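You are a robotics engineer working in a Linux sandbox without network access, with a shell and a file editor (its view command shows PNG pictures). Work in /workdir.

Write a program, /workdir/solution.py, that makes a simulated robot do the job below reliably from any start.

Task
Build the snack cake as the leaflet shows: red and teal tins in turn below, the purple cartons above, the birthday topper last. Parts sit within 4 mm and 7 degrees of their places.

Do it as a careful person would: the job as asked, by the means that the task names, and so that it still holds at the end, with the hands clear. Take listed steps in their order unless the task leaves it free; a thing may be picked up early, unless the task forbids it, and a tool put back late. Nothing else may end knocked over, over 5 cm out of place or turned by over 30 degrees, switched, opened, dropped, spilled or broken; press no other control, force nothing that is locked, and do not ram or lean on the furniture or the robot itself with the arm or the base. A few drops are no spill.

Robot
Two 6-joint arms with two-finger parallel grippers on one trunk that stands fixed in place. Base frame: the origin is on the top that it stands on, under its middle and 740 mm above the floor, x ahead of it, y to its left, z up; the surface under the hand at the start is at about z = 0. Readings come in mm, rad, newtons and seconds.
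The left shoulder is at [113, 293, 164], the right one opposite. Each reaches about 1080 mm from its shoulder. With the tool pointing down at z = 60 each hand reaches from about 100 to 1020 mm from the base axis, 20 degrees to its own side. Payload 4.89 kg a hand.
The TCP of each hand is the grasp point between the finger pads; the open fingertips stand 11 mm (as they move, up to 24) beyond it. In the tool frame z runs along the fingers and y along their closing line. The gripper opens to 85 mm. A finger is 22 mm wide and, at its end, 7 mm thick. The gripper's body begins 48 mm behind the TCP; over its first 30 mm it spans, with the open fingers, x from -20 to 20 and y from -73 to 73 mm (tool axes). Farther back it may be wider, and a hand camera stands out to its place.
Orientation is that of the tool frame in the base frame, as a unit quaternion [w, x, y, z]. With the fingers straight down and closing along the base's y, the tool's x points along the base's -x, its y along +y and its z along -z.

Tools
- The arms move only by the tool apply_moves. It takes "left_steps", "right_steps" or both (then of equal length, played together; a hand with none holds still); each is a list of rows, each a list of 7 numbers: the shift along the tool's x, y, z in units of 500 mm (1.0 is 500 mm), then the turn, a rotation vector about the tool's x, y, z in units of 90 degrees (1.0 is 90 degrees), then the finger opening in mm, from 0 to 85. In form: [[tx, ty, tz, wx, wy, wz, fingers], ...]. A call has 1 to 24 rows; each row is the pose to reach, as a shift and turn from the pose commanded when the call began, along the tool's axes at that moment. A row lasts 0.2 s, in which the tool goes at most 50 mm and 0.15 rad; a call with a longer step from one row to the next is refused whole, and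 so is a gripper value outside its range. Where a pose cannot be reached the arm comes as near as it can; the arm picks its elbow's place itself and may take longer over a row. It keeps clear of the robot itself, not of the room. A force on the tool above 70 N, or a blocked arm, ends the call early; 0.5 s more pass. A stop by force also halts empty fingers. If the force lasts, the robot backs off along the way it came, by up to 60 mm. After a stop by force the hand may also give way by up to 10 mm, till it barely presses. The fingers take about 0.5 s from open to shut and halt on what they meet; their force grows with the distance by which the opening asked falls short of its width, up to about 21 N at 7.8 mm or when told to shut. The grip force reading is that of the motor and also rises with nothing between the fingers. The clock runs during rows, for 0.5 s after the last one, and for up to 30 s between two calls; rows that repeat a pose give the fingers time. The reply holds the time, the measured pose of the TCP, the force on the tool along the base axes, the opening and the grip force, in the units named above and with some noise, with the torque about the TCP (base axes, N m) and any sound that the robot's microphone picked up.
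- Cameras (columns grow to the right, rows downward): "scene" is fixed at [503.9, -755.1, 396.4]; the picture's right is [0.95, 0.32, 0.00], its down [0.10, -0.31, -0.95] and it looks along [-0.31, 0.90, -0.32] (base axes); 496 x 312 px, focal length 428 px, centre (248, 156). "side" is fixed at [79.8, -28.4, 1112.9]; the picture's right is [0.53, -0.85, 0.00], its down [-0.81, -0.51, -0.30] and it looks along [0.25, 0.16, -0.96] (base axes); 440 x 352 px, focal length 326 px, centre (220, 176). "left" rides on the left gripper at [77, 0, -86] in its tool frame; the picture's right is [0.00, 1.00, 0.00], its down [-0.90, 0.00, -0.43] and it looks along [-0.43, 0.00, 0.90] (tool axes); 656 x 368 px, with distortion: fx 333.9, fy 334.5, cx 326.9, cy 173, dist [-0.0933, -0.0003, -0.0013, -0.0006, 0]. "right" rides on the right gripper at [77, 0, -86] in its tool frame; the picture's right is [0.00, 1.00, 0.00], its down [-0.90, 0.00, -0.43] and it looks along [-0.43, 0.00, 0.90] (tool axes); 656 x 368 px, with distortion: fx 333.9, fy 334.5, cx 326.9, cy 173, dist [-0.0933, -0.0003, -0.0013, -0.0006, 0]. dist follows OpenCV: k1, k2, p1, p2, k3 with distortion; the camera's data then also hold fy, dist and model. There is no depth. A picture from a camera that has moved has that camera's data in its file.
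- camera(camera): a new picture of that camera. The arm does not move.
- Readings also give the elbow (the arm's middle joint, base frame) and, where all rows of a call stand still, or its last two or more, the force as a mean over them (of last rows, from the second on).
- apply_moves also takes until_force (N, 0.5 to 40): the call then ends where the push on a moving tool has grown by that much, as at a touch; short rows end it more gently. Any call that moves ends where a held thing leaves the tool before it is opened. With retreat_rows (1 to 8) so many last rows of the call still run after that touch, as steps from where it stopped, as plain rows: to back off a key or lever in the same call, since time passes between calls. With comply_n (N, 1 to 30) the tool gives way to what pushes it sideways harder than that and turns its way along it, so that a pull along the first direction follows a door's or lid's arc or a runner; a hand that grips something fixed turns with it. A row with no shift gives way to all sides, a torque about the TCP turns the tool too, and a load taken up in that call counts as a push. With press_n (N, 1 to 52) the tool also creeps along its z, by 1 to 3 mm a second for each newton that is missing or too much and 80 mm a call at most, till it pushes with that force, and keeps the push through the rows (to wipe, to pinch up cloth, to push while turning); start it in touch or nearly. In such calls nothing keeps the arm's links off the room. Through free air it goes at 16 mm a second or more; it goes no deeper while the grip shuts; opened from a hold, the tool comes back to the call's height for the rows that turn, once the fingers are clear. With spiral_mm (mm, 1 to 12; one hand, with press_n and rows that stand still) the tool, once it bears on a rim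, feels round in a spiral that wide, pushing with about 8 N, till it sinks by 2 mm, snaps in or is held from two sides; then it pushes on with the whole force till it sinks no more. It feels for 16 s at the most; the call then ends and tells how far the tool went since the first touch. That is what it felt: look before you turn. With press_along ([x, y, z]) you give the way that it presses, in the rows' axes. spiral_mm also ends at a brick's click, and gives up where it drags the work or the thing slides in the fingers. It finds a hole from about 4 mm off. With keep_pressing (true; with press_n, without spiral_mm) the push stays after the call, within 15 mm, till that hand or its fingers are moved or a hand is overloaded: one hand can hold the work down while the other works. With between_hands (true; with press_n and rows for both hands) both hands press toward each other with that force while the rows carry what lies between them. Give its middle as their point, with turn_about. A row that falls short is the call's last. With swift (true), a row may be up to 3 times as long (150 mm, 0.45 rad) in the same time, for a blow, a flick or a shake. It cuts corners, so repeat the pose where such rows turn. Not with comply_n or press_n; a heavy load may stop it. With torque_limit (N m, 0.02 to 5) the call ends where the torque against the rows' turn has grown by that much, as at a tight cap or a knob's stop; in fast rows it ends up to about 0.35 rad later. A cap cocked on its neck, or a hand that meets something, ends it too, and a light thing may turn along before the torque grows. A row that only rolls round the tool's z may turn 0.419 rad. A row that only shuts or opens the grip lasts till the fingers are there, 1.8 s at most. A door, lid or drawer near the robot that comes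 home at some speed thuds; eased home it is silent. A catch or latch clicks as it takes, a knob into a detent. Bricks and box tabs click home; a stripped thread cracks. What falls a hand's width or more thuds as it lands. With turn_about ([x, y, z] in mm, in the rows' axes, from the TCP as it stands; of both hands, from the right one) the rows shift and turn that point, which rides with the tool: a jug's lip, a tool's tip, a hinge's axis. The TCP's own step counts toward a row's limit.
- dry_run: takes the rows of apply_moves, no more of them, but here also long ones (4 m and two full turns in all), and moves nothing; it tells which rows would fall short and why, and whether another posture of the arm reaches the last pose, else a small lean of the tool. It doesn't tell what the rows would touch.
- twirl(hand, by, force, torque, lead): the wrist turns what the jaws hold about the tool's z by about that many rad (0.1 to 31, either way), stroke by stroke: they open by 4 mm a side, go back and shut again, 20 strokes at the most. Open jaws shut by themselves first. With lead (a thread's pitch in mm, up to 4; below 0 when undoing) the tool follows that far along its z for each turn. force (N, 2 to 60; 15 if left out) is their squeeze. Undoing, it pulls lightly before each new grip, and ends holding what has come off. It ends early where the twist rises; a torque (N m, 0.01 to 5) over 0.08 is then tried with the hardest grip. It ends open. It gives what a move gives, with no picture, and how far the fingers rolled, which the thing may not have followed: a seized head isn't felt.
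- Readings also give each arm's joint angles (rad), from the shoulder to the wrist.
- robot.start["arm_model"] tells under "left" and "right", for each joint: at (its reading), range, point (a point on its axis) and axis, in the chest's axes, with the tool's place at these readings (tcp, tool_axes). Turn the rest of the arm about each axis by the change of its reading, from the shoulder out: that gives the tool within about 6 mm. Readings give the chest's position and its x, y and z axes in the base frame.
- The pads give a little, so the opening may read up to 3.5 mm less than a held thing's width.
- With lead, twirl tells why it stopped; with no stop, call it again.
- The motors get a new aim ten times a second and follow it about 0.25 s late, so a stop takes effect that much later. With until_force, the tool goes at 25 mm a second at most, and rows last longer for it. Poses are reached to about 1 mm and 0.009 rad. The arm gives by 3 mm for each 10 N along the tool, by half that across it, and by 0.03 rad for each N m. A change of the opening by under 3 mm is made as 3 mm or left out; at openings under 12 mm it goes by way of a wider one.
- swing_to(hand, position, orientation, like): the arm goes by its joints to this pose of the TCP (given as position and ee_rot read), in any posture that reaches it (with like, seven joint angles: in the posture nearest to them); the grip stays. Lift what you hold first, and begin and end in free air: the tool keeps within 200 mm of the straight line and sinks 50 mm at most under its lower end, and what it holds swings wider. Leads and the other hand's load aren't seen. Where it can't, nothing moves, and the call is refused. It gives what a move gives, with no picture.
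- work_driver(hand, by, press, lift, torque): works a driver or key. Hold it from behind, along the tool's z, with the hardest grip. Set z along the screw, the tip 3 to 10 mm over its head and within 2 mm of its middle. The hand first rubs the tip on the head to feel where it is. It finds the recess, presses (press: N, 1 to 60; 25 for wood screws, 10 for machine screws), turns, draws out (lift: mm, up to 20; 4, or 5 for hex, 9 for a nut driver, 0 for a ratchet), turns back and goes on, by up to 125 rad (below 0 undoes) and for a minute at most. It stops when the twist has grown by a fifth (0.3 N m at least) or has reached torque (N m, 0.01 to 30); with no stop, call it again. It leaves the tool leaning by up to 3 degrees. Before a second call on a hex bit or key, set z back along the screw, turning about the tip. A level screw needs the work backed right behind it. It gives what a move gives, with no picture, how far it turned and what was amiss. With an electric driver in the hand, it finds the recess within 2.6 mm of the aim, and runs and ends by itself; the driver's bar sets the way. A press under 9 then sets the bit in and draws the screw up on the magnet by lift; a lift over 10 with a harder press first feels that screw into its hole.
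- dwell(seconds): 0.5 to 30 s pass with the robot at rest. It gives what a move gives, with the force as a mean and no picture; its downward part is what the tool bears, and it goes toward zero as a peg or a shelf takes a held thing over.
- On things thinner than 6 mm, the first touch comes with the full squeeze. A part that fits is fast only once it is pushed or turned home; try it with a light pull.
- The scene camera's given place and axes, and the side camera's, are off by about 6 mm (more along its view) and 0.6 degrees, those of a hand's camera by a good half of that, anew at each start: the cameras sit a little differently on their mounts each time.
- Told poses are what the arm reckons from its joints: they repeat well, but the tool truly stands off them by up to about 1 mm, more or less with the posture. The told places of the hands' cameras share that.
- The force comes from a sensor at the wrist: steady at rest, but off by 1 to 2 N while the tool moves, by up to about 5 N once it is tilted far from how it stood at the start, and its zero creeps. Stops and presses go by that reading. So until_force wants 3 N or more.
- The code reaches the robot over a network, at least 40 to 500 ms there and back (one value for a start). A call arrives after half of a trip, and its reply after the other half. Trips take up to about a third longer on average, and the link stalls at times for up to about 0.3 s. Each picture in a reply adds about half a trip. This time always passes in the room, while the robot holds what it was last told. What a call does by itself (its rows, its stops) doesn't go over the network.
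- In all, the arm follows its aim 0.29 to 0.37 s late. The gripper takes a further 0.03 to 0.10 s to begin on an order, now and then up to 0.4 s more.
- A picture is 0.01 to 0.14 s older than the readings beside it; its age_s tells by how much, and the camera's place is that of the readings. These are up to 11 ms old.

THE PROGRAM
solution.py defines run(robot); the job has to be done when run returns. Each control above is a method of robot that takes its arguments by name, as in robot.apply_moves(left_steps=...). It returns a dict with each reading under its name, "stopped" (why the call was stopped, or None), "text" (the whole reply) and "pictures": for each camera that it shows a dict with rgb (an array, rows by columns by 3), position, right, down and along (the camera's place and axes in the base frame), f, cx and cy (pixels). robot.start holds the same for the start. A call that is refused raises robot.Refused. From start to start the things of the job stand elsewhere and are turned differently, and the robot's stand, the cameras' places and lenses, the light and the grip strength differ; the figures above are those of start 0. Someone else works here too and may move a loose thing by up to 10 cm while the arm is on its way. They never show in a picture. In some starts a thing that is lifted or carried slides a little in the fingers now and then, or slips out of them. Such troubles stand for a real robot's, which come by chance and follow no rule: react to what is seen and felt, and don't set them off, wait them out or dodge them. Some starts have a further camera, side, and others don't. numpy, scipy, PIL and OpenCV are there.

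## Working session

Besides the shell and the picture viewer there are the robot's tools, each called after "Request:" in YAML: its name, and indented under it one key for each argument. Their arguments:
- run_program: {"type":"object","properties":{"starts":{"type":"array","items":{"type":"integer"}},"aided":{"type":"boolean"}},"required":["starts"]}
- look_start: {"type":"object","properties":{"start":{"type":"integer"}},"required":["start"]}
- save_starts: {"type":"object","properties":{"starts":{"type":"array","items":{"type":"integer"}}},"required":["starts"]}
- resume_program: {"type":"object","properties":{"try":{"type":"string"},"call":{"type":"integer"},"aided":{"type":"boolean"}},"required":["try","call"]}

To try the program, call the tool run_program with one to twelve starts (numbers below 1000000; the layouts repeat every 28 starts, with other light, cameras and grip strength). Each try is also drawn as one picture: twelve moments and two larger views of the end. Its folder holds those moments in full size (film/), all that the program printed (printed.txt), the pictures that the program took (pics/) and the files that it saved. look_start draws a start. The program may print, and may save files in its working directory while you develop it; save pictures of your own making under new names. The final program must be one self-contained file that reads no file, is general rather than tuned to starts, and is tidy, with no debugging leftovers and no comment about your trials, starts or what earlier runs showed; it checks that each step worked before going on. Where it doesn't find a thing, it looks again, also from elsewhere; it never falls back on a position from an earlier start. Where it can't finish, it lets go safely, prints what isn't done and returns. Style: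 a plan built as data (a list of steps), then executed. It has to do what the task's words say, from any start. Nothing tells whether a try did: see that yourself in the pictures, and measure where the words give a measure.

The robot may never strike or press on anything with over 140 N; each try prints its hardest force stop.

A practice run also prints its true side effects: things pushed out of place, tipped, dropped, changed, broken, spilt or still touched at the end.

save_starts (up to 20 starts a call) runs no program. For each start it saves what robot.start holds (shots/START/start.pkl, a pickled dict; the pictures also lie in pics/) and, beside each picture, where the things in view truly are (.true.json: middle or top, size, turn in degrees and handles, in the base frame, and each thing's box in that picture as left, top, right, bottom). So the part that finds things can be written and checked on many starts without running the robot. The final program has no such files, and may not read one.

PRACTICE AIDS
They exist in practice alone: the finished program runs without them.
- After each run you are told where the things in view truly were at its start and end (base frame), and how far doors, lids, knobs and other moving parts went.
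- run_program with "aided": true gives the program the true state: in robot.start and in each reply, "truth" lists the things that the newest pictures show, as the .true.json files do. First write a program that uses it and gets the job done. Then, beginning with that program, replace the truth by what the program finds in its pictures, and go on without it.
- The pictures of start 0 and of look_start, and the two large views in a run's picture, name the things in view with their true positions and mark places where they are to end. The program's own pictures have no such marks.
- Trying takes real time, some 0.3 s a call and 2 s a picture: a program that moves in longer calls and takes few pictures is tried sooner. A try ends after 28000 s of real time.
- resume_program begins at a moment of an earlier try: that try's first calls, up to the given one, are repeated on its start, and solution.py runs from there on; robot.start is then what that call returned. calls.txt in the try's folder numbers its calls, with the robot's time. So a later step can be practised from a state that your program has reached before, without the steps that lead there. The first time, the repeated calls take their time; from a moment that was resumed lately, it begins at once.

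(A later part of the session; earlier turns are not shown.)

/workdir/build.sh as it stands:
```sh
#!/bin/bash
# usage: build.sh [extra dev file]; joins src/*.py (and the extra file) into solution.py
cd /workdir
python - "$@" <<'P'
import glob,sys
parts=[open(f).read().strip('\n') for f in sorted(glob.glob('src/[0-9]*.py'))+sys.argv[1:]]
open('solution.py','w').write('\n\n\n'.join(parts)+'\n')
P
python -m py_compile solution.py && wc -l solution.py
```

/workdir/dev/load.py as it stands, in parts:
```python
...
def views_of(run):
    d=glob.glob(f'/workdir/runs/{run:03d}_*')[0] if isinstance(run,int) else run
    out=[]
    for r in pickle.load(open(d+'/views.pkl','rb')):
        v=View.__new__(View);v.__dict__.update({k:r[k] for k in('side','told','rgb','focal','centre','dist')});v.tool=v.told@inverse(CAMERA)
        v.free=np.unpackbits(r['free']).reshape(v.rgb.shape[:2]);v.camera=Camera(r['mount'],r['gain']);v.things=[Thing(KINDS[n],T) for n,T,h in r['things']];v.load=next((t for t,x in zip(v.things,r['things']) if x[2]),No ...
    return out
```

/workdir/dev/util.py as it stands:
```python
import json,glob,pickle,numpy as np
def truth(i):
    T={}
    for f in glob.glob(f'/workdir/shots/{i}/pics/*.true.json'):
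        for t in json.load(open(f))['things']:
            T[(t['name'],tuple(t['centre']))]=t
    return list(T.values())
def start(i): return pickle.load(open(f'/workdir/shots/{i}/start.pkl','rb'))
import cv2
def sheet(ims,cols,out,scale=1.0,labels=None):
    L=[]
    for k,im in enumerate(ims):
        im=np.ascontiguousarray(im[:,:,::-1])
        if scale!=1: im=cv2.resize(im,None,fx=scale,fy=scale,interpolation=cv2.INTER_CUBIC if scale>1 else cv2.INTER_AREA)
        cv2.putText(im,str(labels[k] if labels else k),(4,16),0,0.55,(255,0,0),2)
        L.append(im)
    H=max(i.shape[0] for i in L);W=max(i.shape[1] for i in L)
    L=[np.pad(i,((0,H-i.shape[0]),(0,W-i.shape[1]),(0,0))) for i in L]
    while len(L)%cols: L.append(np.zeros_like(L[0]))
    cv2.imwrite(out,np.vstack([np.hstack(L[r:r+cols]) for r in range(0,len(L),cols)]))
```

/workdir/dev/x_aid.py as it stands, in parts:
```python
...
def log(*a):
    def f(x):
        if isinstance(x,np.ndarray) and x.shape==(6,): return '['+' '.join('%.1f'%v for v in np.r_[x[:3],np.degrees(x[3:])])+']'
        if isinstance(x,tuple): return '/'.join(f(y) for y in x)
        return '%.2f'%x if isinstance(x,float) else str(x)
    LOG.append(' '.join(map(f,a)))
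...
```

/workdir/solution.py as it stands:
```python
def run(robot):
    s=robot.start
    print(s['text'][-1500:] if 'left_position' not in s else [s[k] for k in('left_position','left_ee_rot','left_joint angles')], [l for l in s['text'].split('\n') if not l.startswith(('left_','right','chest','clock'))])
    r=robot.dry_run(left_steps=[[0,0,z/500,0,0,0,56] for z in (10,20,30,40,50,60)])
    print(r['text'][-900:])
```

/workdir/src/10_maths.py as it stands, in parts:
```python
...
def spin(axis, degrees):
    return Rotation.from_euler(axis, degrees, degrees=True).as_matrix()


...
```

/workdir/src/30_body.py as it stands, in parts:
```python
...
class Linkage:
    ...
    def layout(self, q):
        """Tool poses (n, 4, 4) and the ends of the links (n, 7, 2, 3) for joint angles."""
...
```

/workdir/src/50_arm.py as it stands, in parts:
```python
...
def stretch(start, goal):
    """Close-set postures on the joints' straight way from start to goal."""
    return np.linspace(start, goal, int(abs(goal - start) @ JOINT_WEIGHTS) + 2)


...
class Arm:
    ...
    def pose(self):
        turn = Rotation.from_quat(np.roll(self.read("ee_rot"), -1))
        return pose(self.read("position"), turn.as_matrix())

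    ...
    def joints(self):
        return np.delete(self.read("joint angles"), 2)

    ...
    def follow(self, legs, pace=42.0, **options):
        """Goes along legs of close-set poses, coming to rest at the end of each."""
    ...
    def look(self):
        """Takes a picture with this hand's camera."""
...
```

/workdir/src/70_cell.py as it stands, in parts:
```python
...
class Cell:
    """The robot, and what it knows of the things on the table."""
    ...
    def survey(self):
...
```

```bash
cd /workdir/dev && cat > a.py <<'E'
from load import *
V=views_of(23)[:10]
sheet([np.where(v.free[...,None]>0,v.rgb,v.rgb//2) for v in V],3,'a.png',0.75)
print([ (v.side[0],np.round(v.eye).tolist()) for v in V])
E
python a.py
```

```text
[('r', [351.0, -430.0, 450.0]), ('r', [350.0, -291.0, 450.0]), ('r', [351.0, -150.0, 450.0]), ('r', [350.0, -10.0, 450.0]), ('l', [349.0, 129.0, 449.0]), ('l', [349.0, 270.0, 450.0]), ('l', [350.0, 410.0, 449.0]), ('l', [349.0, 550.0, 450.0]), ('l', [349.0, 690.0, 450.0]), ('l', [350.0, 830.0, 450.0])]
```

View /workdir/dev/a.png

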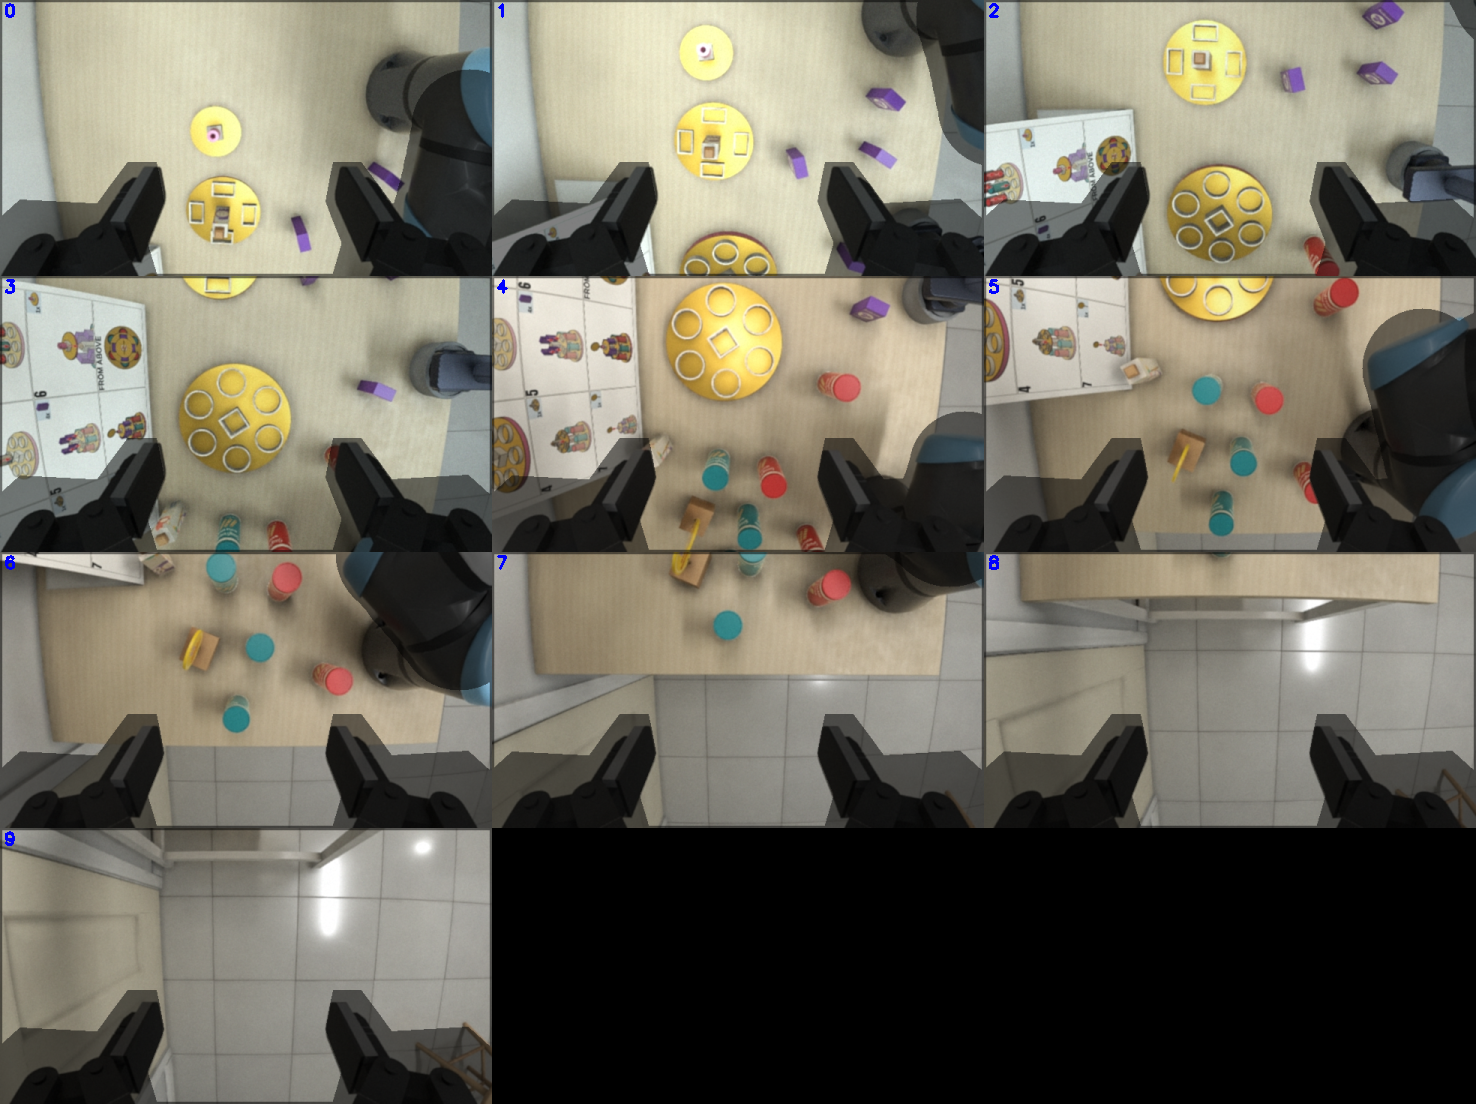

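```bash
cd /workdir && cat > dev/x_survey.py <<'E'
def _run(robot):
    SWEEPS[0].extend(SWEEPS[1])
    Cell(robot).survey()
E
./build.sh dev/x_aid.py dev/x_survey.py
```

```text
1234 solution.py
```

Request:
run_program:
  starts: [0,62,65,67,69,74,66,61,82,58,59,60]
  aided: true

```text
start 0: the program ran to its end; ended at 112 s after 46 calls; force stops 0; side effects: cake tin1 is still touched; picture: runs/025_start0/film.png
truly, at the start (base frame, mm): round cake board middle [364.0, 71.0, 19.0], turned 19.0 degrees; square pillar middle [432.0, 532.0, 52.0], turned 123.0 degrees; red wafer roll tin middle [188.0, 414.0, 45.0], turned 19.0 degrees; teal wafer roll tin middle [224.0, 309.0, 45.0], turned -145.0 degrees; red wafer roll tin middle [344.0, 267.0, 45.0], turned 29.0 degrees; teal wafer roll tin middle [339.0, 477.0, 45.0], turned 79.0 degrees; red wafer roll tin middle [421.0, 238.0, 45.0], turned 90.0 degrees; teal wafer roll tin middle [316.0, 395.0, 45.0], turned 19.0 degrees; middle tier middle [382.0, -205.0, 42.0], turned 20.0 degrees; plum drop carton middle [148.0, 14.0, 31.0], turned 158.0 degrees; plum drop carton middle [242.0, 229.0, 31.0], turned 176.0 degrees; plum drop carton middle [109.0, -280.0, 31.0], turned -138.0 degrees; plum drop carton middle [122.0, -196.0, 31.0], turned 5.0 degrees; top tier middle [101.0, -110.0, 22.0], turned -161.0 degrees; birthday topper middle [526.0, 317.0, 57.0], turned -80.0 degrees; leaflet middle [613.0, -8.0, 133.0], turned -91.0 degrees
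truly, at the end (base frame, mm): round cake board middle [364.0, 71.0, 19.0], turned 19.0 degrees; square pillar middle [432.0, 532.0, 52.0], turned 123.0 degrees; red wafer roll tin middle [184.0, 462.0, 44.0], turned 41.0 degrees; teal wafer roll tin middle [224.0, 309.0, 44.0], turned -145.0 degrees; red wafer roll tin middle [344.0, 267.0, 45.0], turned 29.0 degrees; teal wafer roll tin middle [339.0, 477.0, 45.0], turned 79.0 degrees; red wafer roll tin middle [421.0, 238.0, 45.0], turned 90.0 degrees; teal wafer roll tin middle [316.0, 395.0, 45.0], turned 19.0 degrees; middle tier middle [382.0, -205.0, 42.0], turned 20.0 degrees; plum drop carton middle [148.0, 14.0, 31.0], turned 158.0 degrees; plum drop carton middle [242.0, 229.0, 31.0], turned 176.0 degrees; plum drop carton middle [109.0, -280.0, 31.0], turned -138.0 degrees; plum drop carton middle [122.0, -196.0, 31.0], turned 5.0 degrees; top tier middle [101.0, -110.0, 22.0], turned -161.0 degrees; birthday topper middle [526.0, 317.0, 57.0], turned -80.0 degrees; leaflet middle [613.0, -8.0, 133.0], turned -91.0 degrees
truly, parts that move: door lever turns from 0 (shut) to 40 (open) degrees: -0 at the start, -0 to -0 on the way, -0 at the end

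start 62: the program ran to its end; ended at 106 s after 48 calls; force stops 0; side effects: none; picture: runs/025_start62/film.png
truly, at the start (base frame, mm): round cake board middle [351.0, 502.0, 19.0], turned -84.0 degrees; square pillar middle [180.0, 618.0, 52.0], turned 7.0 degrees; red wafer roll tin middle [374.0, 854.0, 45.0], turned 99.0 degrees; teal wafer roll tin middle [601.0, 761.0, 45.0], turned 119.0 degrees; red wafer roll tin middle [107.0, 570.0, 45.0], turned -71.0 degrees; teal wafer roll tin middle [463.0, 736.0, 45.0], turned -143.0 degrees; red wafer roll tin middle [162.0, 806.0, 45.0], turned -23.0 degrees; teal wafer roll tin middle [248.0, 811.0, 45.0], turned 59.0 degrees; middle tier middle [441.0, 293.0, 42.0], turned 179.0 degrees; plum drop carton middle [288.0, 198.0, 31.0], turned -18.0 degrees; plum drop carton middle [478.0, 177.0, 31.0], turned 125.0 degrees; plum drop carton middle [150.0, 301.0, 31.0], turned 55.0 degrees; plum drop carton middle [220.0, 331.0, 31.0], turned 16.0 degrees; top tier middle [151.0, 128.0, 22.0], turned 112.0 degrees; birthday topper middle [358.0, 715.0, 57.0], turned -50.0 degrees; topper holder middle [358.0, 715.0, 15.0], turned 130.0 degrees
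truly, at the end (base frame, mm): round cake board middle [351.0, 502.0, 19.0], turned -84.0 degrees; square pillar middle [180.0, 618.0, 52.0], turned 7.0 degrees; red wafer roll tin middle [374.0, 854.0, 45.0], turned 99.0 degrees; teal wafer roll tin middle [601.0, 761.0, 45.0], turned 119.0 degrees; red wafer roll tin middle [107.0, 570.0, 45.0], turned -71.0 degrees; teal wafer roll tin middle [463.0, 736.0, 45.0], turned -143.0 degrees; red wafer roll tin middle [162.0, 806.0, 45.0], turned -23.0 degrees; teal wafer roll tin middle [248.0, 811.0, 45.0], turned 59.0 degrees; middle tier middle [441.0, 293.0, 42.0], turned 179.0 degrees; plum drop carton middle [288.0, 198.0, 31.0], turned -18.0 degrees; plum drop carton middle [478.0, 177.0, 31.0], turned 125.0 degrees; plum drop carton middle [150.0, 301.0, 31.0], turned 55.0 degrees; plum drop carton middle [220.0, 331.0, 31.0], turned 16.0 degrees; top tier middle [151.0, 128.0, 22.0], turned 112.0 degrees; birthday topper middle [358.0, 715.0, 57.0], turned -50.0 degrees; ceiling light switch rocker middle [734.0, 900.0, 403.0], turned to 7.0 degrees (shut -7.0, open 7.0)
truly, parts that move: ceiling light switch rocker turns from -7 (shut) to 7 (open) degrees: 7 at the start, 7 to 7 on the way, 7 at the end

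start 65: the program ran to its end; ended at 98 s after 50 calls; force stops 0; side effects: none; picture: runs/025_start65/film.png
truly, at the start (base frame, mm): round cake board middle [265.0, 442.0, 19.0], turned 91.0 degrees; square pillar middle [357.0, 604.0, 52.0], turned -32.0 degrees; red wafer roll tin middle [424.0, 518.0, 45.0], turned 108.0 degrees; teal wafer roll tin middle [279.0, 677.0, 45.0], turned 83.0 degrees; red wafer roll tin middle [263.0, 771.0, 45.0], turned -76.0 degrees; teal wafer roll tin middle [522.0, 794.0, 45.0], turned -18.0 degrees; red wafer roll tin middle [153.0, 660.0, 45.0], turned 163.0 degrees; teal wafer roll tin middle [493.0, 707.0, 45.0], turned 98.0 degrees; middle tier middle [432.0, 243.0, 42.0], turned -95.0 degrees; plum drop carton middle [83.0, 9.0, 31.0], turned 127.0 degrees; plum drop carton middle [418.0, 432.0, 31.0], turned 143.0 degrees; plum drop carton middle [148.0, 241.0, 31.0], turned 89.0 degrees; plum drop carton middle [318.0, 256.0, 31.0], turned 161.0 degrees; top tier middle [491.0, 0.0, 22.0], turned -44.0 degrees; birthday topper middle [439.0, 604.0, 57.0], turned -61.0 degrees
truly, at the end (base frame, mm): round cake board middle [265.0, 442.0, 19.0], turned 91.0 degrees; square pillar middle [357.0, 604.0, 52.0], turned -32.0 degrees; red wafer roll tin middle [424.0, 518.0, 45.0], turned 108.0 degrees; teal wafer roll tin middle [279.0, 677.0, 45.0], turned 83.0 degrees; red wafer roll tin middle [263.0, 771.0, 45.0], turned -76.0 degrees; teal wafer roll tin middle [522.0, 794.0, 45.0], turned -18.0 degrees; red wafer roll tin middle [153.0, 660.0, 45.0], turned 163.0 degrees; teal wafer roll tin middle [493.0, 707.0, 45.0], turned 98.0 degrees; middle tier middle [432.0, 243.0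, 42.0], turned -95.0 degrees; plum drop carton middle [83.0, 9.0, 31.0], turned 127.0 degrees; plum drop carton middle [418.0, 432.0, 31.0], turned 143.0 degrees; plum drop carton middle [148.0, 241.0, 31.0], turned 89.0 degrees; plum drop carton middle [318.0, 256.0, 31.0], turned 161.0 degrees; top tier middle [491.0, 0.0, 22.0], turned -44.0 degrees; birthday topper middle [439.0, 604.0, 57.0], turned -61.0 degrees; topper holder middle [439.0, 604.0, 15.0], turned 119.0 degrees
truly, parts that move: ceiling light switch rocker turns from -7 (shut) to 7 (open) degrees: 7 at the start, 7 to 7 on the way, 7 at the end

start 67: the program ran to its end; ended at 98 s after 48 calls; force stops 0; side effects: none; picture: runs/025_start67/film.png
truly, at the start (base frame, mm): round cake board middle [348.0, 425.0, 19.0], turned -79.0 degrees; square pillar middle [88.0, 535.0, 52.0], turned -111.0 degrees; red wafer roll tin middle [176.0, 530.0, 45.0], turned -86.0 degrees; teal wafer roll tin middle [174.0, 816.0, 45.0], turned -19.0 degrees; red wafer roll tin middle [453.0, 588.0, 45.0], turned -84.0 degrees; teal wafer roll tin middle [205.0, 749.0, 45.0], turned -7.0 degrees; red wafer roll tin middle [289.0, 746.0, 45.0], turned 167.0 degrees; teal wafer roll tin middle [328.0, 836.0, 45.0], turned -24.0 degrees; middle tier middle [401.0, 160.0, 42.0], turned -76.0 degrees; plum drop carton middle [270.0, 57.0, 31.0], turned -97.0 degrees; plum drop carton middle [197.0, -19.0, 31.0], turned 146.0 degrees; plum drop carton middle [141.0, 53.0, 31.0], turned 118.0 degrees; plum drop carton middle [173.0, 138.0, 31.0], turned 31.0 degrees; top tier middle [138.0, 260.0, 22.0], turned 72.0 degrees; birthday topper middle [371.0, 624.0, 57.0], turned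 -80.0 degrees; topper holder middle [371.0, 624.0, 15.0], turned 100.0 degrees
truly, at the end (base frame, mm): round cake board middle [348.0, 425.0, 19.0], turned -79.0 degrees; square pillar middle [88.0, 535.0, 52.0], turned -111.0 degrees; red wafer roll tin middle [176.0, 530.0, 45.0], turned -86.0 degrees; teal wafer roll tin middle [174.0, 816.0, 45.0], turned -19.0 degrees; red wafer roll tin middle [453.0, 588.0, 45.0], turned -84.0 degrees; teal wafer roll tin middle [205.0, 749.0, 45.0], turned -7.0 degrees; red wafer roll tin middle [289.0, 746.0, 45.0], turned 167.0 degrees; teal wafer roll tin middle [328.0, 836.0, 45.0], turned -24.0 degrees; middle tier middle [401.0, 160.0, 42.0], turned -76.0 degrees; plum drop carton middle [270.0, 57.0, 31.0], turned -97.0 degrees; plum drop carton middle [197.0, -19.0, 31.0], turned 146.0 degrees; plum drop carton middle [141.0, 53.0, 31.0], turned 118.0 degrees; plum drop carton middle [173.0, 138.0, 31.0], turned 31.0 degrees; top tier middle [138.0, 260.0, 22.0], turned 72.0 degrees; birthday topper middle [371.0, 624.0, 57.0], turned -80.0 degrees; ceiling light switch rocker middle [734.0, 800.0, 403.0], turned to 7.0 degrees (shut -7.0, open 7.0)
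truly, parts that move: ceiling light switch rocker turns from -7 (shut) to 7 (open) degrees: 7 at the start, 7 to 7 on the way, 7 at the end

start 69: the program ran to its end; ended at 102 s after 49 calls; force stops 0; side effects: none; picture: runs/025_start69/film.png
truly, at the start (base frame, mm): round cake board middle [335.0, 494.0, 19.0], turned -92.0 degrees; square pillar middle [117.0, 713.0, 52.0], turned -154.0 degrees; red wafer roll tin middle [390.0, 678.0, 45.0], turned 57.0 degrees; teal wafer roll tin middle [479.0, 485.0, 45.0], turned 177.0 degrees; red wafer roll tin middle [456.0, 944.0, 45.0], turned 101.0 degrees; teal wafer roll tin middle [106.0, 635.0, 45.0], turned 86.0 degrees; red wafer roll tin middle [295.0, 777.0, 45.0], turned -160.0 degrees; teal wafer roll tin middle [415.0, 869.0, 45.0], turned -86.0 degrees; middle tier middle [312.0, 243.0, 42.0], turned -10.0 degrees; plum drop carton middle [180.0, 121.0, 31.0], turned 4.0 degrees; plum drop carton middle [300.0, 76.0, 31.0], turned 133.0 degrees; plum drop carton middle [149.0, 538.0, 31.0], turned 30.0 degrees; plum drop carton middle [183.0, 372.0, 31.0], turned 104.0 degrees; top tier middle [523.0, 200.0, 22.0], turned -144.0 degrees; birthday topper middle [375.0, 778.0, 57.0], turned -111.0 degrees; topper holder middle [375.0, 778.0, 15.0], turned 69.0 degrees
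truly, at the end (base frame, mm): round cake board middle [335.0, 494.0, 19.0], turned -92.0 degrees; square pillar middle [117.0, 713.0, 52.0], turned -154.0 degrees; red wafer roll tin middle [390.0, 678.0, 45.0], turned 57.0 degrees; teal wafer roll tin middle [479.0, 485.0, 45.0], turned 177.0 degrees; red wafer roll tin middle [456.0, 944.0, 45.0], turned 101.0 degrees; teal wafer roll tin middle [106.0, 635.0, 45.0], turned 86.0 degrees; red wafer roll tin middle [295.0, 777.0, 45.0], turned -160.0 degrees; teal wafer roll tin middle [415.0, 869.0, 45.0], turned -86.0 degrees; middle tier middle [312.0, 243.0, 42.0], turned -10.0 degrees; plum drop carton middle [180.0, 121.0, 31.0], turned 4.0 degrees; plum drop carton middle [300.0, 76.0, 31.0], turned 133.0 degrees; plum drop carton middle [149.0, 538.0, 31.0], turned 30.0 degrees; plum drop carton middle [183.0, 372.0, 31.0], turned 104.0 degrees; top tier middle [523.0, 200.0, 22.0], turned -144.0 degrees; birthday topper middle [375.0, 778.0, 57.0], turned -111.0 degrees; ceiling light switch rocker middle [734.0, 900.0, 403.0], turned to 7.0 degrees (shut -7.0, open 7.0)
truly, parts that move: ceiling light switch rocker turns from -7 (shut) to 7 (open) degrees: 7 at the start, 7 to 7 on the way, 7 at the end

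start 74: the program ran to its end; ended at 108 s after 48 calls; force stops 0; side effects: none; picture: runs/025_start74/film.png
truly, at the start (base frame, mm): round cake board middle [277.0, 287.0, 19.0], turned 96.0 degrees; square pillar middle [165.0, 594.0, 52.0], turned 9.0 degrees; red wafer roll tin middle [342.0, 481.0, 45.0], turned -179.0 degrees; teal wafer roll tin middle [430.0, 457.0, 45.0], turned -40.0 degrees; red wafer roll tin middle [360.0, 612.0, 45.0], turned -9.0 degrees; teal wafer roll tin middle [292.0, 617.0, 45.0], turned -176.0 degrees; red wafer roll tin middle [246.0, 461.0, 45.0], turned 94.0 degrees; teal wafer roll tin middle [269.0, 707.0, 45.0], turned -17.0 degrees; middle tier middle [280.0, 75.0, 42.0], turned -103.0 degrees; plum drop carton middle [208.0, -62.0, 31.0], turned -135.0 degrees; plum drop carton middle [430.0, 335.0, 31.0], turned 173.0 degrees; plum drop carton middle [133.0, -56.0, 31.0], turned -24.0 degrees; plum drop carton middle [161.0, 141.0, 31.0], turned 105.0 degrees; top tier middle [465.0, -68.0, 22.0], turned 107.0 degrees; birthday topper middle [450.0, 594.0, 57.0], turned -107.0 degrees; topper holder middle [450.0, 594.0, 15.0], turned 73.0 degrees
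truly, at the end (base frame, mm): round cake board middle [277.0, 287.0, 19.0], turned 96.0 degrees; square pillar middle [165.0, 594.0, 52.0], turned 9.0 degrees; red wafer roll tin middle [342.0, 481.0, 45.0], turned -179.0 degrees; teal wafer roll tin middle [430.0, 457.0, 45.0], turned -40.0 degrees; red wafer roll tin middle [360.0, 612.0, 45.0], turned -9.0 degrees; teal wafer roll tin middle [292.0, 617.0, 45.0], turned -176.0 degrees; red wafer roll tin middle [246.0, 461.0, 45.0], turned 94.0 degrees; teal wafer roll tin middle [269.0, 707.0, 45.0], turned -17.0 degrees; middle tier middle [280.0, 75.0, 42.0], turned -103.0 degrees; plum drop carton middle [208.0, -62.0, 31.0], turned -135.0 degrees; plum drop carton middle [430.0, 335.0, 31.0], turned 173.0 degrees; plum drop carton middle [133.0, -56.0, 31.0], turned -24.0 degrees; plum drop carton middle [161.0, 141.0, 31.0], turned 105.0 degrees; top tier middle [465.0, -68.0, 22.0], turned 107.0 degrees; birthday topper middle [450.0, 594.0, 57.0], turned -107.0 degrees; ceiling light switch rocker middle [734.0, 700.0, 403.0], turned to 7.0 degrees (shut -7.0, open 7.0)
truly, parts that move: ceiling light switch rocker turns from -7 (shut) to 7 (open) degrees: 7 at the start, 7 to 7 on the way, 7 at the end

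start 66: the program ran to its end; ended at 113 s after 48 calls; force stops 0; side effects: none; picture: runs/025_start66/film.png
truly, at the start (base frame, mm): round cake board middle [301.0, 197.0, 19.0], turned -94.0 degrees; square pillar middle [218.0, 548.0, 52.0], turned -110.0 degrees; red wafer roll tin middle [145.0, 94.0, 45.0], turned 131.0 degrees; teal wafer roll tin middle [562.0, 421.0, 45.0], turned -3.0 degrees; red wafer roll tin middle [233.0, 442.0, 45.0], turned 45.0 degrees; teal wafer roll tin middle [277.0, 350.0, 45.0], turned -157.0 degrees; red wafer roll tin middle [386.0, 369.0, 45.0], turned -47.0 degrees; teal wafer roll tin middle [315.0, 570.0, 45.0], turned 6.0 degrees; middle tier middle [314.0, -20.0, 42.0], turned -99.0 degrees; plum drop carton middle [98.0, 253.0, 31.0], turned -147.0 degrees; plum drop carton middle [181.0, -155.0, 31.0], turned 75.0 degrees; plum drop carton middle [379.0, -222.0, 31.0], turned -19.0 degrees; plum drop carton middle [47.0, -266.0, 31.0], turned -52.0 degrees; top tier middle [250.0, -255.0, 22.0], turned -95.0 degrees; birthday topper middle [354.0, 464.0, 57.0], turned -90.0 degrees; leaflet middle [544.0, 110.0, 133.0], turned -88.0 degrees
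truly, at the end (base frame, mm): round cake board middle [301.0, 197.0, 19.0], turned -94.0 degrees; square pillar middle [218.0, 548.0, 52.0], turned -110.0 degrees; red wafer roll tin middle [145.0, 94.0, 45.0], turned 131.0 degrees; teal wafer roll tin middle [562.0, 421.0, 45.0], turned -3.0 degrees; red wafer roll tin middle [235.0, 449.0, 43.0], turned 45.0 degrees; teal wafer roll tin middle [277.0, 350.0, 45.0], turned -157.0 degrees; red wafer roll tin middle [386.0, 369.0, 45.0], turned -47.0 degrees; teal wafer roll tin middle [315.0, 570.0, 45.0], turned 6.0 degrees; middle tier middle [314.0, -20.0, 42.0], turned -99.0 degrees; plum drop carton middle [98.0, 253.0, 31.0], turned -147.0 degrees; plum drop carton middle [181.0, -155.0, 31.0], turned 75.0 degrees; plum drop carton middle [379.0, -222.0, 31.0], turned -19.0 degrees; plum drop carton middle [47.0, -266.0, 31.0], turned -52.0 degrees; top tier middle [250.0, -255.0, 22.0], turned -95.0 degrees; birthday topper middle [354.0, 464.0, 57.0], turned -90.0 degrees; door lever middle [722.0, 861.0, 281.0], turned to -0.0 degrees (shut 0.0, open 40.0)
truly, parts that move: door turns from 0 (shut) to 100 (open) degrees: 0 at the start, 0 to 0 on the way, 0 at the end; ceiling light switch rocker turns from -7 (shut) to 7 (open) degrees: 7 at the start, 7 to 7 on the way, 7 at the end; door lever turns from 0 (shut) to 40 (open) degrees: -0 at the start, -0 to -0 on the way, -0 at the end

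start 61: the program ran to its end; ended at 81 s after 45 calls; force stops 0; side effects: cake tin4 broken; picture: runs/025_start61/film.png
truly, at the start (base frame, mm): round cake board middle [360.0, 31.0, 19.0], turned -93.0 degrees; square pillar middle [152.0, 198.0, 52.0], turned 137.0 degrees; red wafer roll tin middle [117.0, 1.0, 45.0], turned 99.0 degrees; teal wafer roll tin middle [391.0, 447.0, 45.0], turned -111.0 degrees; red wafer roll tin middle [145.0, 87.0, 45.0], turned -84.0 degrees; teal wafer roll tin middle [406.0, 209.0, 45.0], turned -77.0 degrees; red wafer roll tin middle [226.0, 403.0, 45.0], turned -76.0 degrees; teal wafer roll tin middle [284.0, 247.0, 45.0], turned -97.0 degrees; middle tier middle [423.0, -184.0, 42.0], turned 15.0 degrees; plum drop carton middle [33.0, -256.0, 31.0], turned -78.0 degrees; plum drop carton middle [126.0, -117.0, 31.0], turned 23.0 degrees; plum drop carton middle [196.0, -146.0, 31.0], turned 112.0 degrees; plum drop carton middle [170.0, -281.0, 31.0], turned -151.0 degrees; top tier middle [371.0, -412.0, 22.0], turned 145.0 degrees; birthday topper middle [408.0, 305.0, 57.0], turned -55.0 degrees; leaflet middle [632.0, -12.0, 133.0], turned -90.0 degrees
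truly, at the end (base frame, mm): round cake board middle [360.0, 31.0, 19.0], turned -93.0 degrees; square pillar middle [152.0, 198.0, 52.0], turned 137.0 degrees; red wafer roll tin middle [117.0, 1.0, 45.0], turned 99.0 degrees; teal wafer roll tin middle [391.0, 447.0, 45.0], turned -111.0 degrees; red wafer roll tin middle [145.0, 87.0, 45.0], turned -84.0 degrees; teal wafer roll tin middle [406.0, 209.0, 45.0], turned -77.0 degrees; red wafer roll tin middle [174.0, 277.0, 41.0], turned -97.0 degrees; teal wafer roll tin middle [284.0, 247.0, 45.0], turned -97.0 degrees; middle tier middle [423.0, -184.0, 42.0], turned 15.0 degrees; plum drop carton middle [33.0, -256.0, 31.0], turned -78.0 degrees; plum drop carton middle [126.0, -117.0, 31.0], turned 23.0 degrees; plum drop carton middle [196.0, -146.0, 31.0], turned 112.0 degrees; plum drop carton middle [170.0, -281.0, 31.0], turned -151.0 degrees; top tier middle [371.0, -412.0, 22.0], turned 145.0 degrees; birthday topper middle [408.0, 305.0, 57.0], turned -55.0 degrees; leaflet middle [632.0, -12.0, 133.0], turned -90.0 degrees
truly, parts that move: ceiling light switch rocker turns from -7 (shut) to 7 (open) degrees: 7 at the start, 7 to 7 on the way, 7 at the end; door turns from 0 (shut) to 100 (open) degrees: 0 at the start, 0 to 0 on the way, 0 at the end

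start 82: the program ran to its end; ended at 125 s after 51 calls; force stops 0; side effects: none; picture: runs/025_start82/film.png
truly, at the start (base frame, mm): round cake board middle [314.0, -7.0, 19.0], turned -87.0 degrees; square pillar middle [277.0, 202.0, 52.0], turned 77.0 degrees; red wafer roll tin middle [340.0, 187.0, 45.0], turned -36.0 degrees; teal wafer roll tin middle [475.0, 49.0, 45.0], turned -145.0 degrees; red wafer roll tin middle [420.0, 143.0, 45.0], turned 80.0 degrees; teal wafer roll tin middle [302.0, 302.0, 45.0], turned -102.0 degrees; red wafer roll tin middle [208.0, 260.0, 45.0], turned -115.0 degrees; teal wafer roll tin middle [491.0, 288.0, 45.0], turned 12.0 degrees; middle tier middle [392.0, -208.0, 42.0], turned -95.0 degrees; plum drop carton middle [125.0, 29.0, 31.0], turned 8.0 degrees; plum drop carton middle [248.0, -202.0, 31.0], turned 7.0 degrees; plum drop carton middle [211.0, -385.0, 31.0], turned -123.0 degrees; plum drop carton middle [70.0, -194.0, 31.0], turned 38.0 degrees; top tier middle [352.0, -413.0, 22.0], turned -4.0 degrees; birthday topper middle [414.0, 280.0, 57.0], turned -86.0 degrees; topper holder middle [414.0, 280.0, 15.0], turned 94.0 degrees
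truly, at the end (base frame, mm): round cake board middle [314.0, -7.0, 19.0], turned -87.0 degrees; square pillar middle [277.0, 202.0, 52.0], turned 77.0 degrees; red wafer roll tin middle [340.0, 187.0, 45.0], turned -36.0 degrees; teal wafer roll tin middle [475.0, 49.0, 45.0], turned -145.0 degrees; red wafer roll tin middle [420.0, 143.0, 45.0], turned 80.0 degrees; teal wafer roll tin middle [302.0, 302.0, 45.0], turned -102.0 degrees; red wafer roll tin middle [208.0, 260.0, 45.0], turned -115.0 degrees; teal wafer roll tin middle [491.0, 288.0, 45.0], turned 12.0 degrees; middle tier middle [392.0, -208.0, 42.0], turned -95.0 degrees; plum drop carton middle [125.0, 29.0, 31.0], turned 8.0 degrees; plum drop carton middle [248.0, -202.0, 31.0], turned 7.0 degrees; plum drop carton middle [211.0, -385.0, 31.0], turned -123.0 degrees; plum drop carton middle [70.0, -194.0, 31.0], turned 38.0 degrees; top tier middle [352.0, -413.0, 22.0], turned -4.0 degrees; birthday topper middle [414.0, 280.0, 57.0], turned -86.0 degrees; leaflet middle [630.0, 11.0, 133.0], turned -90.0 degrees
truly, parts that move: ceiling light switch rocker turns from -7 (shut) to 7 (open) degrees: 7 at the start, 7 to 7 on the way, 7 at the end

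start 58: the program ran to its end; ended at 109 s after 47 calls; force stops 0; side effects: cake tin5 broken; picture: runs/025_start58/film.png
truly, at the start (base frame, mm): round cake board middle [335.0, 0.0, 19.0], turned -90.0 degrees; square pillar middle [364.0, 300.0, 52.0], turned -143.0 degrees; red wafer roll tin middle [330.0, 180.0, 45.0], turned -130.0 degrees; teal wafer roll tin middle [115.0, 94.0, 45.0], turned 61.0 degrees; red wafer roll tin middle [264.0, 273.0, 45.0], turned -124.0 degrees; teal wafer roll tin middle [438.0, 190.0, 45.0], turned -115.0 degrees; red wafer roll tin middle [424.0, 401.0, 45.0], turned -173.0 degrees; teal wafer roll tin middle [162.0, 322.0, 45.0], turned -168.0 degrees; middle tier middle [403.0, -221.0, 42.0], turned -160.0 degrees; plum drop carton middle [198.0, 112.0, 31.0], turned -46.0 degrees; plum drop carton middle [163.0, -17.0, 31.0], turned -38.0 degrees; plum drop carton middle [199.0, -139.0, 31.0], turned -152.0 degrees; plum drop carton middle [268.0, -279.0, 31.0], turned -175.0 degrees; top tier middle [306.0, -403.0, 22.0], turned -154.0 degrees; birthday topper middle [454.0, 299.0, 57.0], turned -115.0 degrees; leaflet middle [620.0, 38.0, 133.0], turned -92.0 degrees
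truly, at the end (base frame, mm): round cake board middle [335.0, 0.0, 19.0], turned -90.0 degrees; square pillar middle [364.0, 300.0, 52.0], turned -143.0 degrees; red wafer roll tin middle [330.0, 180.0, 45.0], turned -130.0 degrees; teal wafer roll tin middle [115.0, 94.0, 45.0], turned 61.0 degrees; red wafer roll tin middle [264.0, 273.0, 45.0], turned -124.0 degrees; teal wafer roll tin middle [438.0, 190.0, 45.0], turned -115.0 degrees; red wafer roll tin middle [424.0, 401.0, 45.0], turned -173.0 degrees; teal wafer roll tin middle [257.0, 422.0, 20.0], turned 139.0 degrees; middle tier middle [403.0, -221.0, 42.0], turned -160.0 degrees; plum drop carton middle [198.0, 112.0, 31.0], turned -46.0 degrees; plum drop carton middle [163.0, -17.0, 31.0], turned -38.0 degrees; plum drop carton middle [199.0, -139.0, 31.0], turned -152.0 degrees; plum drop carton middle [268.0, -279.0, 31.0], turned -175.0 degrees; top tier middle [306.0, -403.0, 22.0], turned -154.0 degrees; birthday topper middle [454.0, 299.0, 57.0], turned -115.0 degrees; leaflet middle [620.0, 38.0, 133.0], turned -92.0 degrees

start 59: the program ran to its end; ended at 98 s after 46 calls; force stops 0; side effects: cake tin4 broken; picture: runs/025_start59/film.png
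truly, at the start (base frame, mm): round cake board middle [304.0, 120.0, 19.0], turned -90.0 degrees; square pillar middle [423.0, 310.0, 52.0], turned 118.0 degrees; red wafer roll tin middle [448.0, 162.0, 45.0], turned 97.0 degrees; teal wafer roll tin middle [273.0, 294.0, 45.0], turned 173.0 degrees; red wafer roll tin middle [498.0, 345.0, 45.0], turned -113.0 degrees; teal wafer roll tin middle [294.0, 462.0, 45.0], turned 49.0 degrees; red wafer roll tin middle [192.0, 336.0, 45.0], turned 170.0 degrees; teal wafer roll tin middle [592.0, 343.0, 45.0], turned -34.0 degrees; middle tier middle [321.0, -130.0, 42.0], turned -88.0 degrees; plum drop carton middle [449.0, 235.0, 31.0], turned -9.0 degrees; plum drop carton middle [248.0, -15.0, 31.0], turned -164.0 degrees; plum drop carton middle [198.0, -87.0, 31.0], turned 157.0 degrees; plum drop carton middle [209.0, -239.0, 31.0], turned 161.0 degrees; top tier middle [410.0, -290.0, 22.0], turned 8.0 degrees; birthday topper middle [381.0, 386.0, 57.0], turned -107.0 degrees; topper holder middle [381.0, 386.0, 15.0], turned 73.0 degrees
truly, at the end (base frame, mm): round cake board middle [304.0, 120.0, 19.0], turned -90.0 degrees; square pillar middle [423.0, 310.0, 52.0], turned 118.0 degrees; red wafer roll tin middle [448.0, 162.0, 45.0], turned 97.0 degrees; teal wafer roll tin middle [273.0, 294.0, 45.0], turned 173.0 degrees; red wafer roll tin middle [498.0, 345.0, 45.0], turned -113.0 degrees; teal wafer roll tin middle [294.0, 462.0, 45.0], turned 49.0 degrees; red wafer roll tin middle [203.0, 346.0, 38.0], turned -177.0 degrees; teal wafer roll tin middle [592.0, 343.0, 45.0], turned -34.0 degrees; middle tier middle [321.0, -130.0, 42.0], turned -88.0 degrees; plum drop carton middle [449.0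, 235.0, 31.0], turned -9.0 degrees; plum drop carton middle [248.0, -15.0, 31.0], turned -164.0 degrees; plum drop carton middle [198.0, -87.0, 31.0], turned 157.0 degrees; plum drop carton middle [209.0, -239.0, 31.0], turned 161.0 degrees; top tier middle [410.0, -290.0, 22.0], turned 8.0 degrees; birthday topper middle [381.0, 386.0, 57.0], turned -107.0 degrees; leaflet middle [616.0, 32.0, 133.0], turned -93.0 degrees

start 60: the program ran to its end; ended at 86 s after 47 calls; force stops 0; side effects: none; picture: runs/025_start60/film.png
truly, at the start (base frame, mm): round cake board middle [370.0, 92.0, 19.0], turned -174.0 degrees; square pillar middle [472.0, 335.0, 52.0], turned -108.0 degrees; red wafer roll tin middle [574.0, 333.0, 45.0], turned -179.0 degrees; teal wafer roll tin middle [321.0, 440.0, 45.0], turned -170.0 degrees; red wafer roll tin middle [222.0, 61.0, 45.0], turned 7.0 degrees; teal wafer roll tin middle [476.0, 277.0, 45.0], turned 88.0 degrees; red wafer roll tin middle [260.0, 301.0, 45.0], turned -19.0 degrees; teal wafer roll tin middle [168.0, 175.0, 45.0], turned 177.0 degrees; middle tier middle [308.0, -136.0, 42.0], turned -93.0 degrees; plum drop carton middle [580.0, -269.0, 31.0], turned -77.0 degrees; plum drop carton middle [171.0, 73.0, 31.0], turned -95.0 degrees; plum drop carton middle [208.0, -253.0, 31.0], turned -59.0 degrees; plum drop carton middle [189.0, -365.0, 31.0], turned -110.0 degrees; top tier middle [360.0, -363.0, 22.0], turned 84.0 degrees; birthday topper middle [400.0, 273.0, 57.0], turned -104.0 degrees; ceiling light switch rocker middle [734.0, 400.0, 403.0], turned to 7.0 degrees (shut -7.0, open 7.0)
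truly, at the end (base frame, mm): round cake board middle [370.0, 92.0, 19.0], turned -174.0 degrees; square pillar middle [472.0, 335.0, 52.0], turned -108.0 degrees; red wafer roll tin middle [574.0, 333.0, 45.0], turned -179.0 degrees; teal wafer roll tin middle [321.0, 440.0, 45.0], turned -170.0 degrees; red wafer roll tin middle [222.0, 61.0, 45.0], turned 7.0 degrees; teal wafer roll tin middle [476.0, 277.0, 45.0], turned 88.0 degrees; red wafer roll tin middle [260.0, 301.0, 45.0], turned -19.0 degrees; teal wafer roll tin middle [168.0, 175.0, 45.0], turned 177.0 degrees; middle tier middle [308.0, -136.0, 42.0], turned -93.0 degrees; plum drop carton middle [580.0, -269.0, 31.0], turned -77.0 degrees; plum drop carton middle [171.0, 73.0, 31.0], turned -95.0 degrees; plum drop carton middle [208.0, -253.0, 31.0], turned -59.0 degrees; plum drop carton middle [189.0, -365.0, 31.0], turned -110.0 degrees; top tier middle [360.0, -363.0, 22.0], turned 84.0 degrees; birthday topper middle [400.0, 273.0, 57.0], turned -104.0 degrees; leaflet middle [608.0, -9.0, 133.0], turned -88.0 degrees
truly, parts that move: ceiling light switch rocker turns from -7 (shut) to 7 (open) degrees: 7 at the start, 7 to 7 on the way, 7 at the end; door turns from 0 (shut) to 100 (open) degrees: 0 at the start, 0 to 0 on the way, 0 at the end
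```

```bash
cd /workdir; for d in runs/025_*; do echo $d $(cut -c1-200 $d/log.txt | sed 's/#[0-9]* *//g' | tr '\n' ';'); done
```

```text
runs/025_start0 ;no look at 170/800/0/430/15/0 the left arm was stopped: stopped in row 3 (left hand): the arm was blocked; the commanded pose is now the measured one ;survey 20 111.20;
runs/025_start58 ;survey 20 108.10;
runs/025_start59 ;no look at 350/410/0/450/0/90 the left arm was stopped: stopped in row 4 (left hand): the arm was blocked; the commanded pose is now the measured one;no look at 350/550/0/450/0/90 the left arm was stopped: stopped in row 3 (left hand): the arm was blocked (upper arm on something outside); the commanded pose is now the measured one ;survey 19 97.60;
runs/025_start60 ;survey 19 86.10;
runs/025_start61 ;no look at 500/200/0/430/15/0 the left arm was stopped: stopped in row 14 (left hand): the arm was blocked; the commanded pose is now the measured one ;survey 21 81.00;
runs/025_start62 ;survey 19 104.90;
runs/025_start65 ;survey 19 98.20;
runs/025_start66 ;survey 21 112.20;
runs/025_start67 ;survey 19 97.90;
runs/025_start69 ;survey 19 101.80;
runs/025_start74 ;survey 19 107.00;
runs/025_start82 ;survey 18 124.20;
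```

```bash
cd /workdir/dev && cat > a.py <<'E'
from load import *
for st,tins in((0,[(224,309),(188,414)]),(59,[(192,336)]),(58,[(162,322)]),(61,[(226,403)]),(66,[(233,442)])):
    V=views_of(f'/workdir/runs/025_start{st}')
    s=start(st%28);print(st,[np.round(s['arm_model'][a]['point'][0]) for a in('left','right')],s['chest position'],tins)
for i in (1,29,2,30,3,31): s=start(i);print(i,[np.round(s['arm_model'][a]['point'][0]) for a in('left','right')],s['chest position'])
E
python a.py; cat ../runs/025_start59/calls.txt | head -30 | tr '\n' ';'; ls ../runs/025_start59/film ../runs/025_start59/pics | head -40 | tr '\n' ' '
```

```text
0 [array([ 60., 420.,   0.]), array([  60., -420.,    0.])] [0.1, -0.1, 164.0] [(224, 309), (188, 414)]
59 [array([ 60., 420.,   0.]), array([  60., -420.,    0.])] [-0.1, 0.2, 163.9] [(192, 336)]
58 [array([ 60., 420.,   0.]), array([  60., -420.,    0.])] [-0.0, 0.1, 164.1] [(162, 322)]
61 [array([ 60., 420.,   0.]), array([  60., -420.,    0.])] [-0.2, 0.2, 164.0] [(226, 403)]
66 [array([ 60., 420.,   0.]), array([  60., -420.,    0.])] [0.2, -0.2, 163.9] [(233, 442)]
1 [array([ 60., 420.,   0.]), array([  60., -420.,    0.])] [-0.1, 0.0, 163.9]
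29 [array([ 60., 420.,   0.]), array([  60., -420.,    0.])] [0.0, 0.1, 164.0]
2 [array([ 60., 420.,   0.]), array([  60., -420.,    0.])] [-0.0, 0.1, 164.1]
30 [array([ 60., 420.,   0.]), array([  60., -420.,    0.])] [0.1, 0.1, 164.1]
3 [array([ 60., 420.,   0.]), array([  60., -420.,    0.])] [-0.1, 0.2, 163.9]
31 [array([ 60., 420.,   0.]), array([  60., -420.,    0.])] [-0.1, 0.0, 164.1]
1 4.6 s apply_moves;2 4.8 s camera;3 7.0 s apply_moves;4 7.2 s camera;5 9.4 s apply_moves;6 9.6 s camera;7 11.8 s apply_moves;8 12.1 s camera;9 15.5 s apply_moves;10 19.4 s apply_moves;11 19.6 s camera;12 21.8 s apply_moves;13 22.0 s camera;14 23.6 s apply_moves;15 24.9 s apply_moves;16 30.1 s apply_moves;17 33.2 s apply_moves;18 33.4 s camera;19 35.6 s apply_moves;20 35.8 s camera;21 41.0 s apply_moves;22 44.3 s apply_moves;23 44.5 s camera;24 49.7 s apply_moves;25 51.6 s apply_moves;26 51.8 s camera;27 55.6 s apply_moves;28 60.5 s apply_moves;29 60.7 s camera;30 66.0 s apply_moves;../runs/025_start59/film: 00_0s.png 01_12s.png 02_19s.png 03_30s.png 04_36s.png 05_50s.png 06_56s.png 07_66s.png 08_71s.png 09_83s.png 10_88s.png 11_98s.png  ../runs/025_start59/pics: 000_left.json 000_left.png 000_right.json 000_right.png 000_scene.json 000_scene.png 000_side.json 000_side.png 002_right.json 002_right.png 005_right.json 005_right.png 007_right.json 007_right.png 009_right.json 009_right.png 014_left.json 014_left.png 016_left.json 016_left.png 023_left.json 023_left.png 026_left.json 026_left.png 030_right.json 
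```

View /workdir/runs/025_start59/film.png

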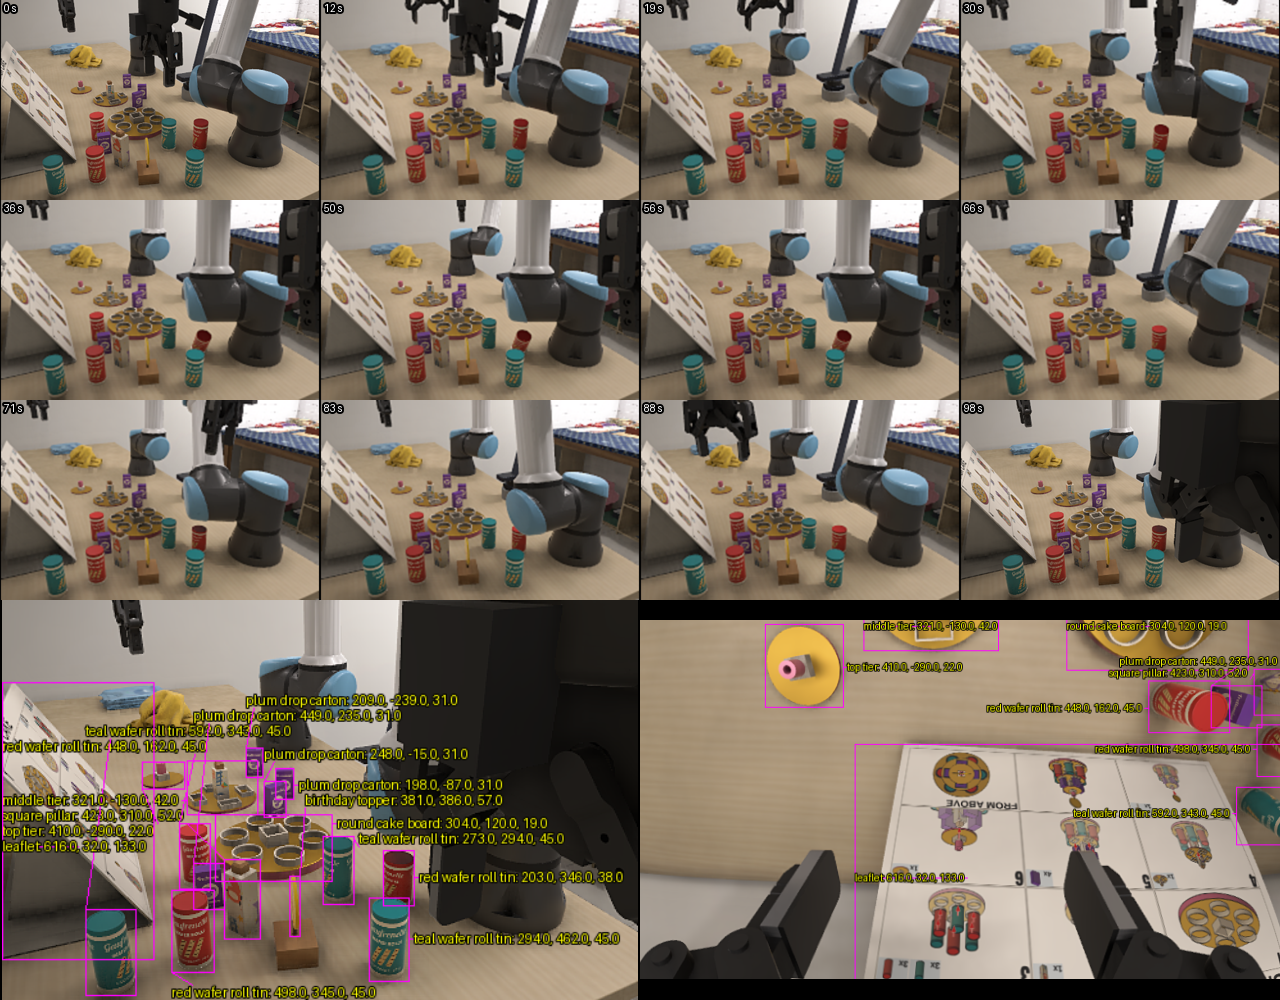

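```bash
cd /workdir && cat > dev/x_house.py <<'E'
def _run(robot):
    cell=Cell(robot);cell.detect();L,R=cell.arms
    def toq(arm,q):
        arm.follow([list(arm.linkage.layout(stretch(arm.joints,np.array(q)))[0])])
    # left camera looks level at the right shoulder
    eye=np.array([210,-110,150.]);d=np.array([110,-400,130.])-eye
    az=math.degrees(math.atan2(d[1],d[0]))
    T=spin('z',az)@TOOL_DOWN@spin('y',-70)
    goal=pose(eye-T@CAMERA[:3,3],T);log(goal,goal@CAMERA,L.linkage.joints(goal))
    toq(R,[-0.6,0,1.3,1.3,1.57,0]);L.go(goal);Q=[]
    for pan,lift in((-0.6,0),(-1.2,0),(-1.57,0),(-2.0,0),(-0.3,0),(-0.3,0.5),(-0.3,-0.4)):
        toq(R,[pan,lift,1.3,1.3+lift,1.57,0]);v=L.look();v.q=R.joints;Q.append(R.joints)
    pickle.dump(Q,open('q.pkl','wb'))
E
./build.sh dev/x_aid.py dev/x_house.py
```

```text
1244 solution.py
```

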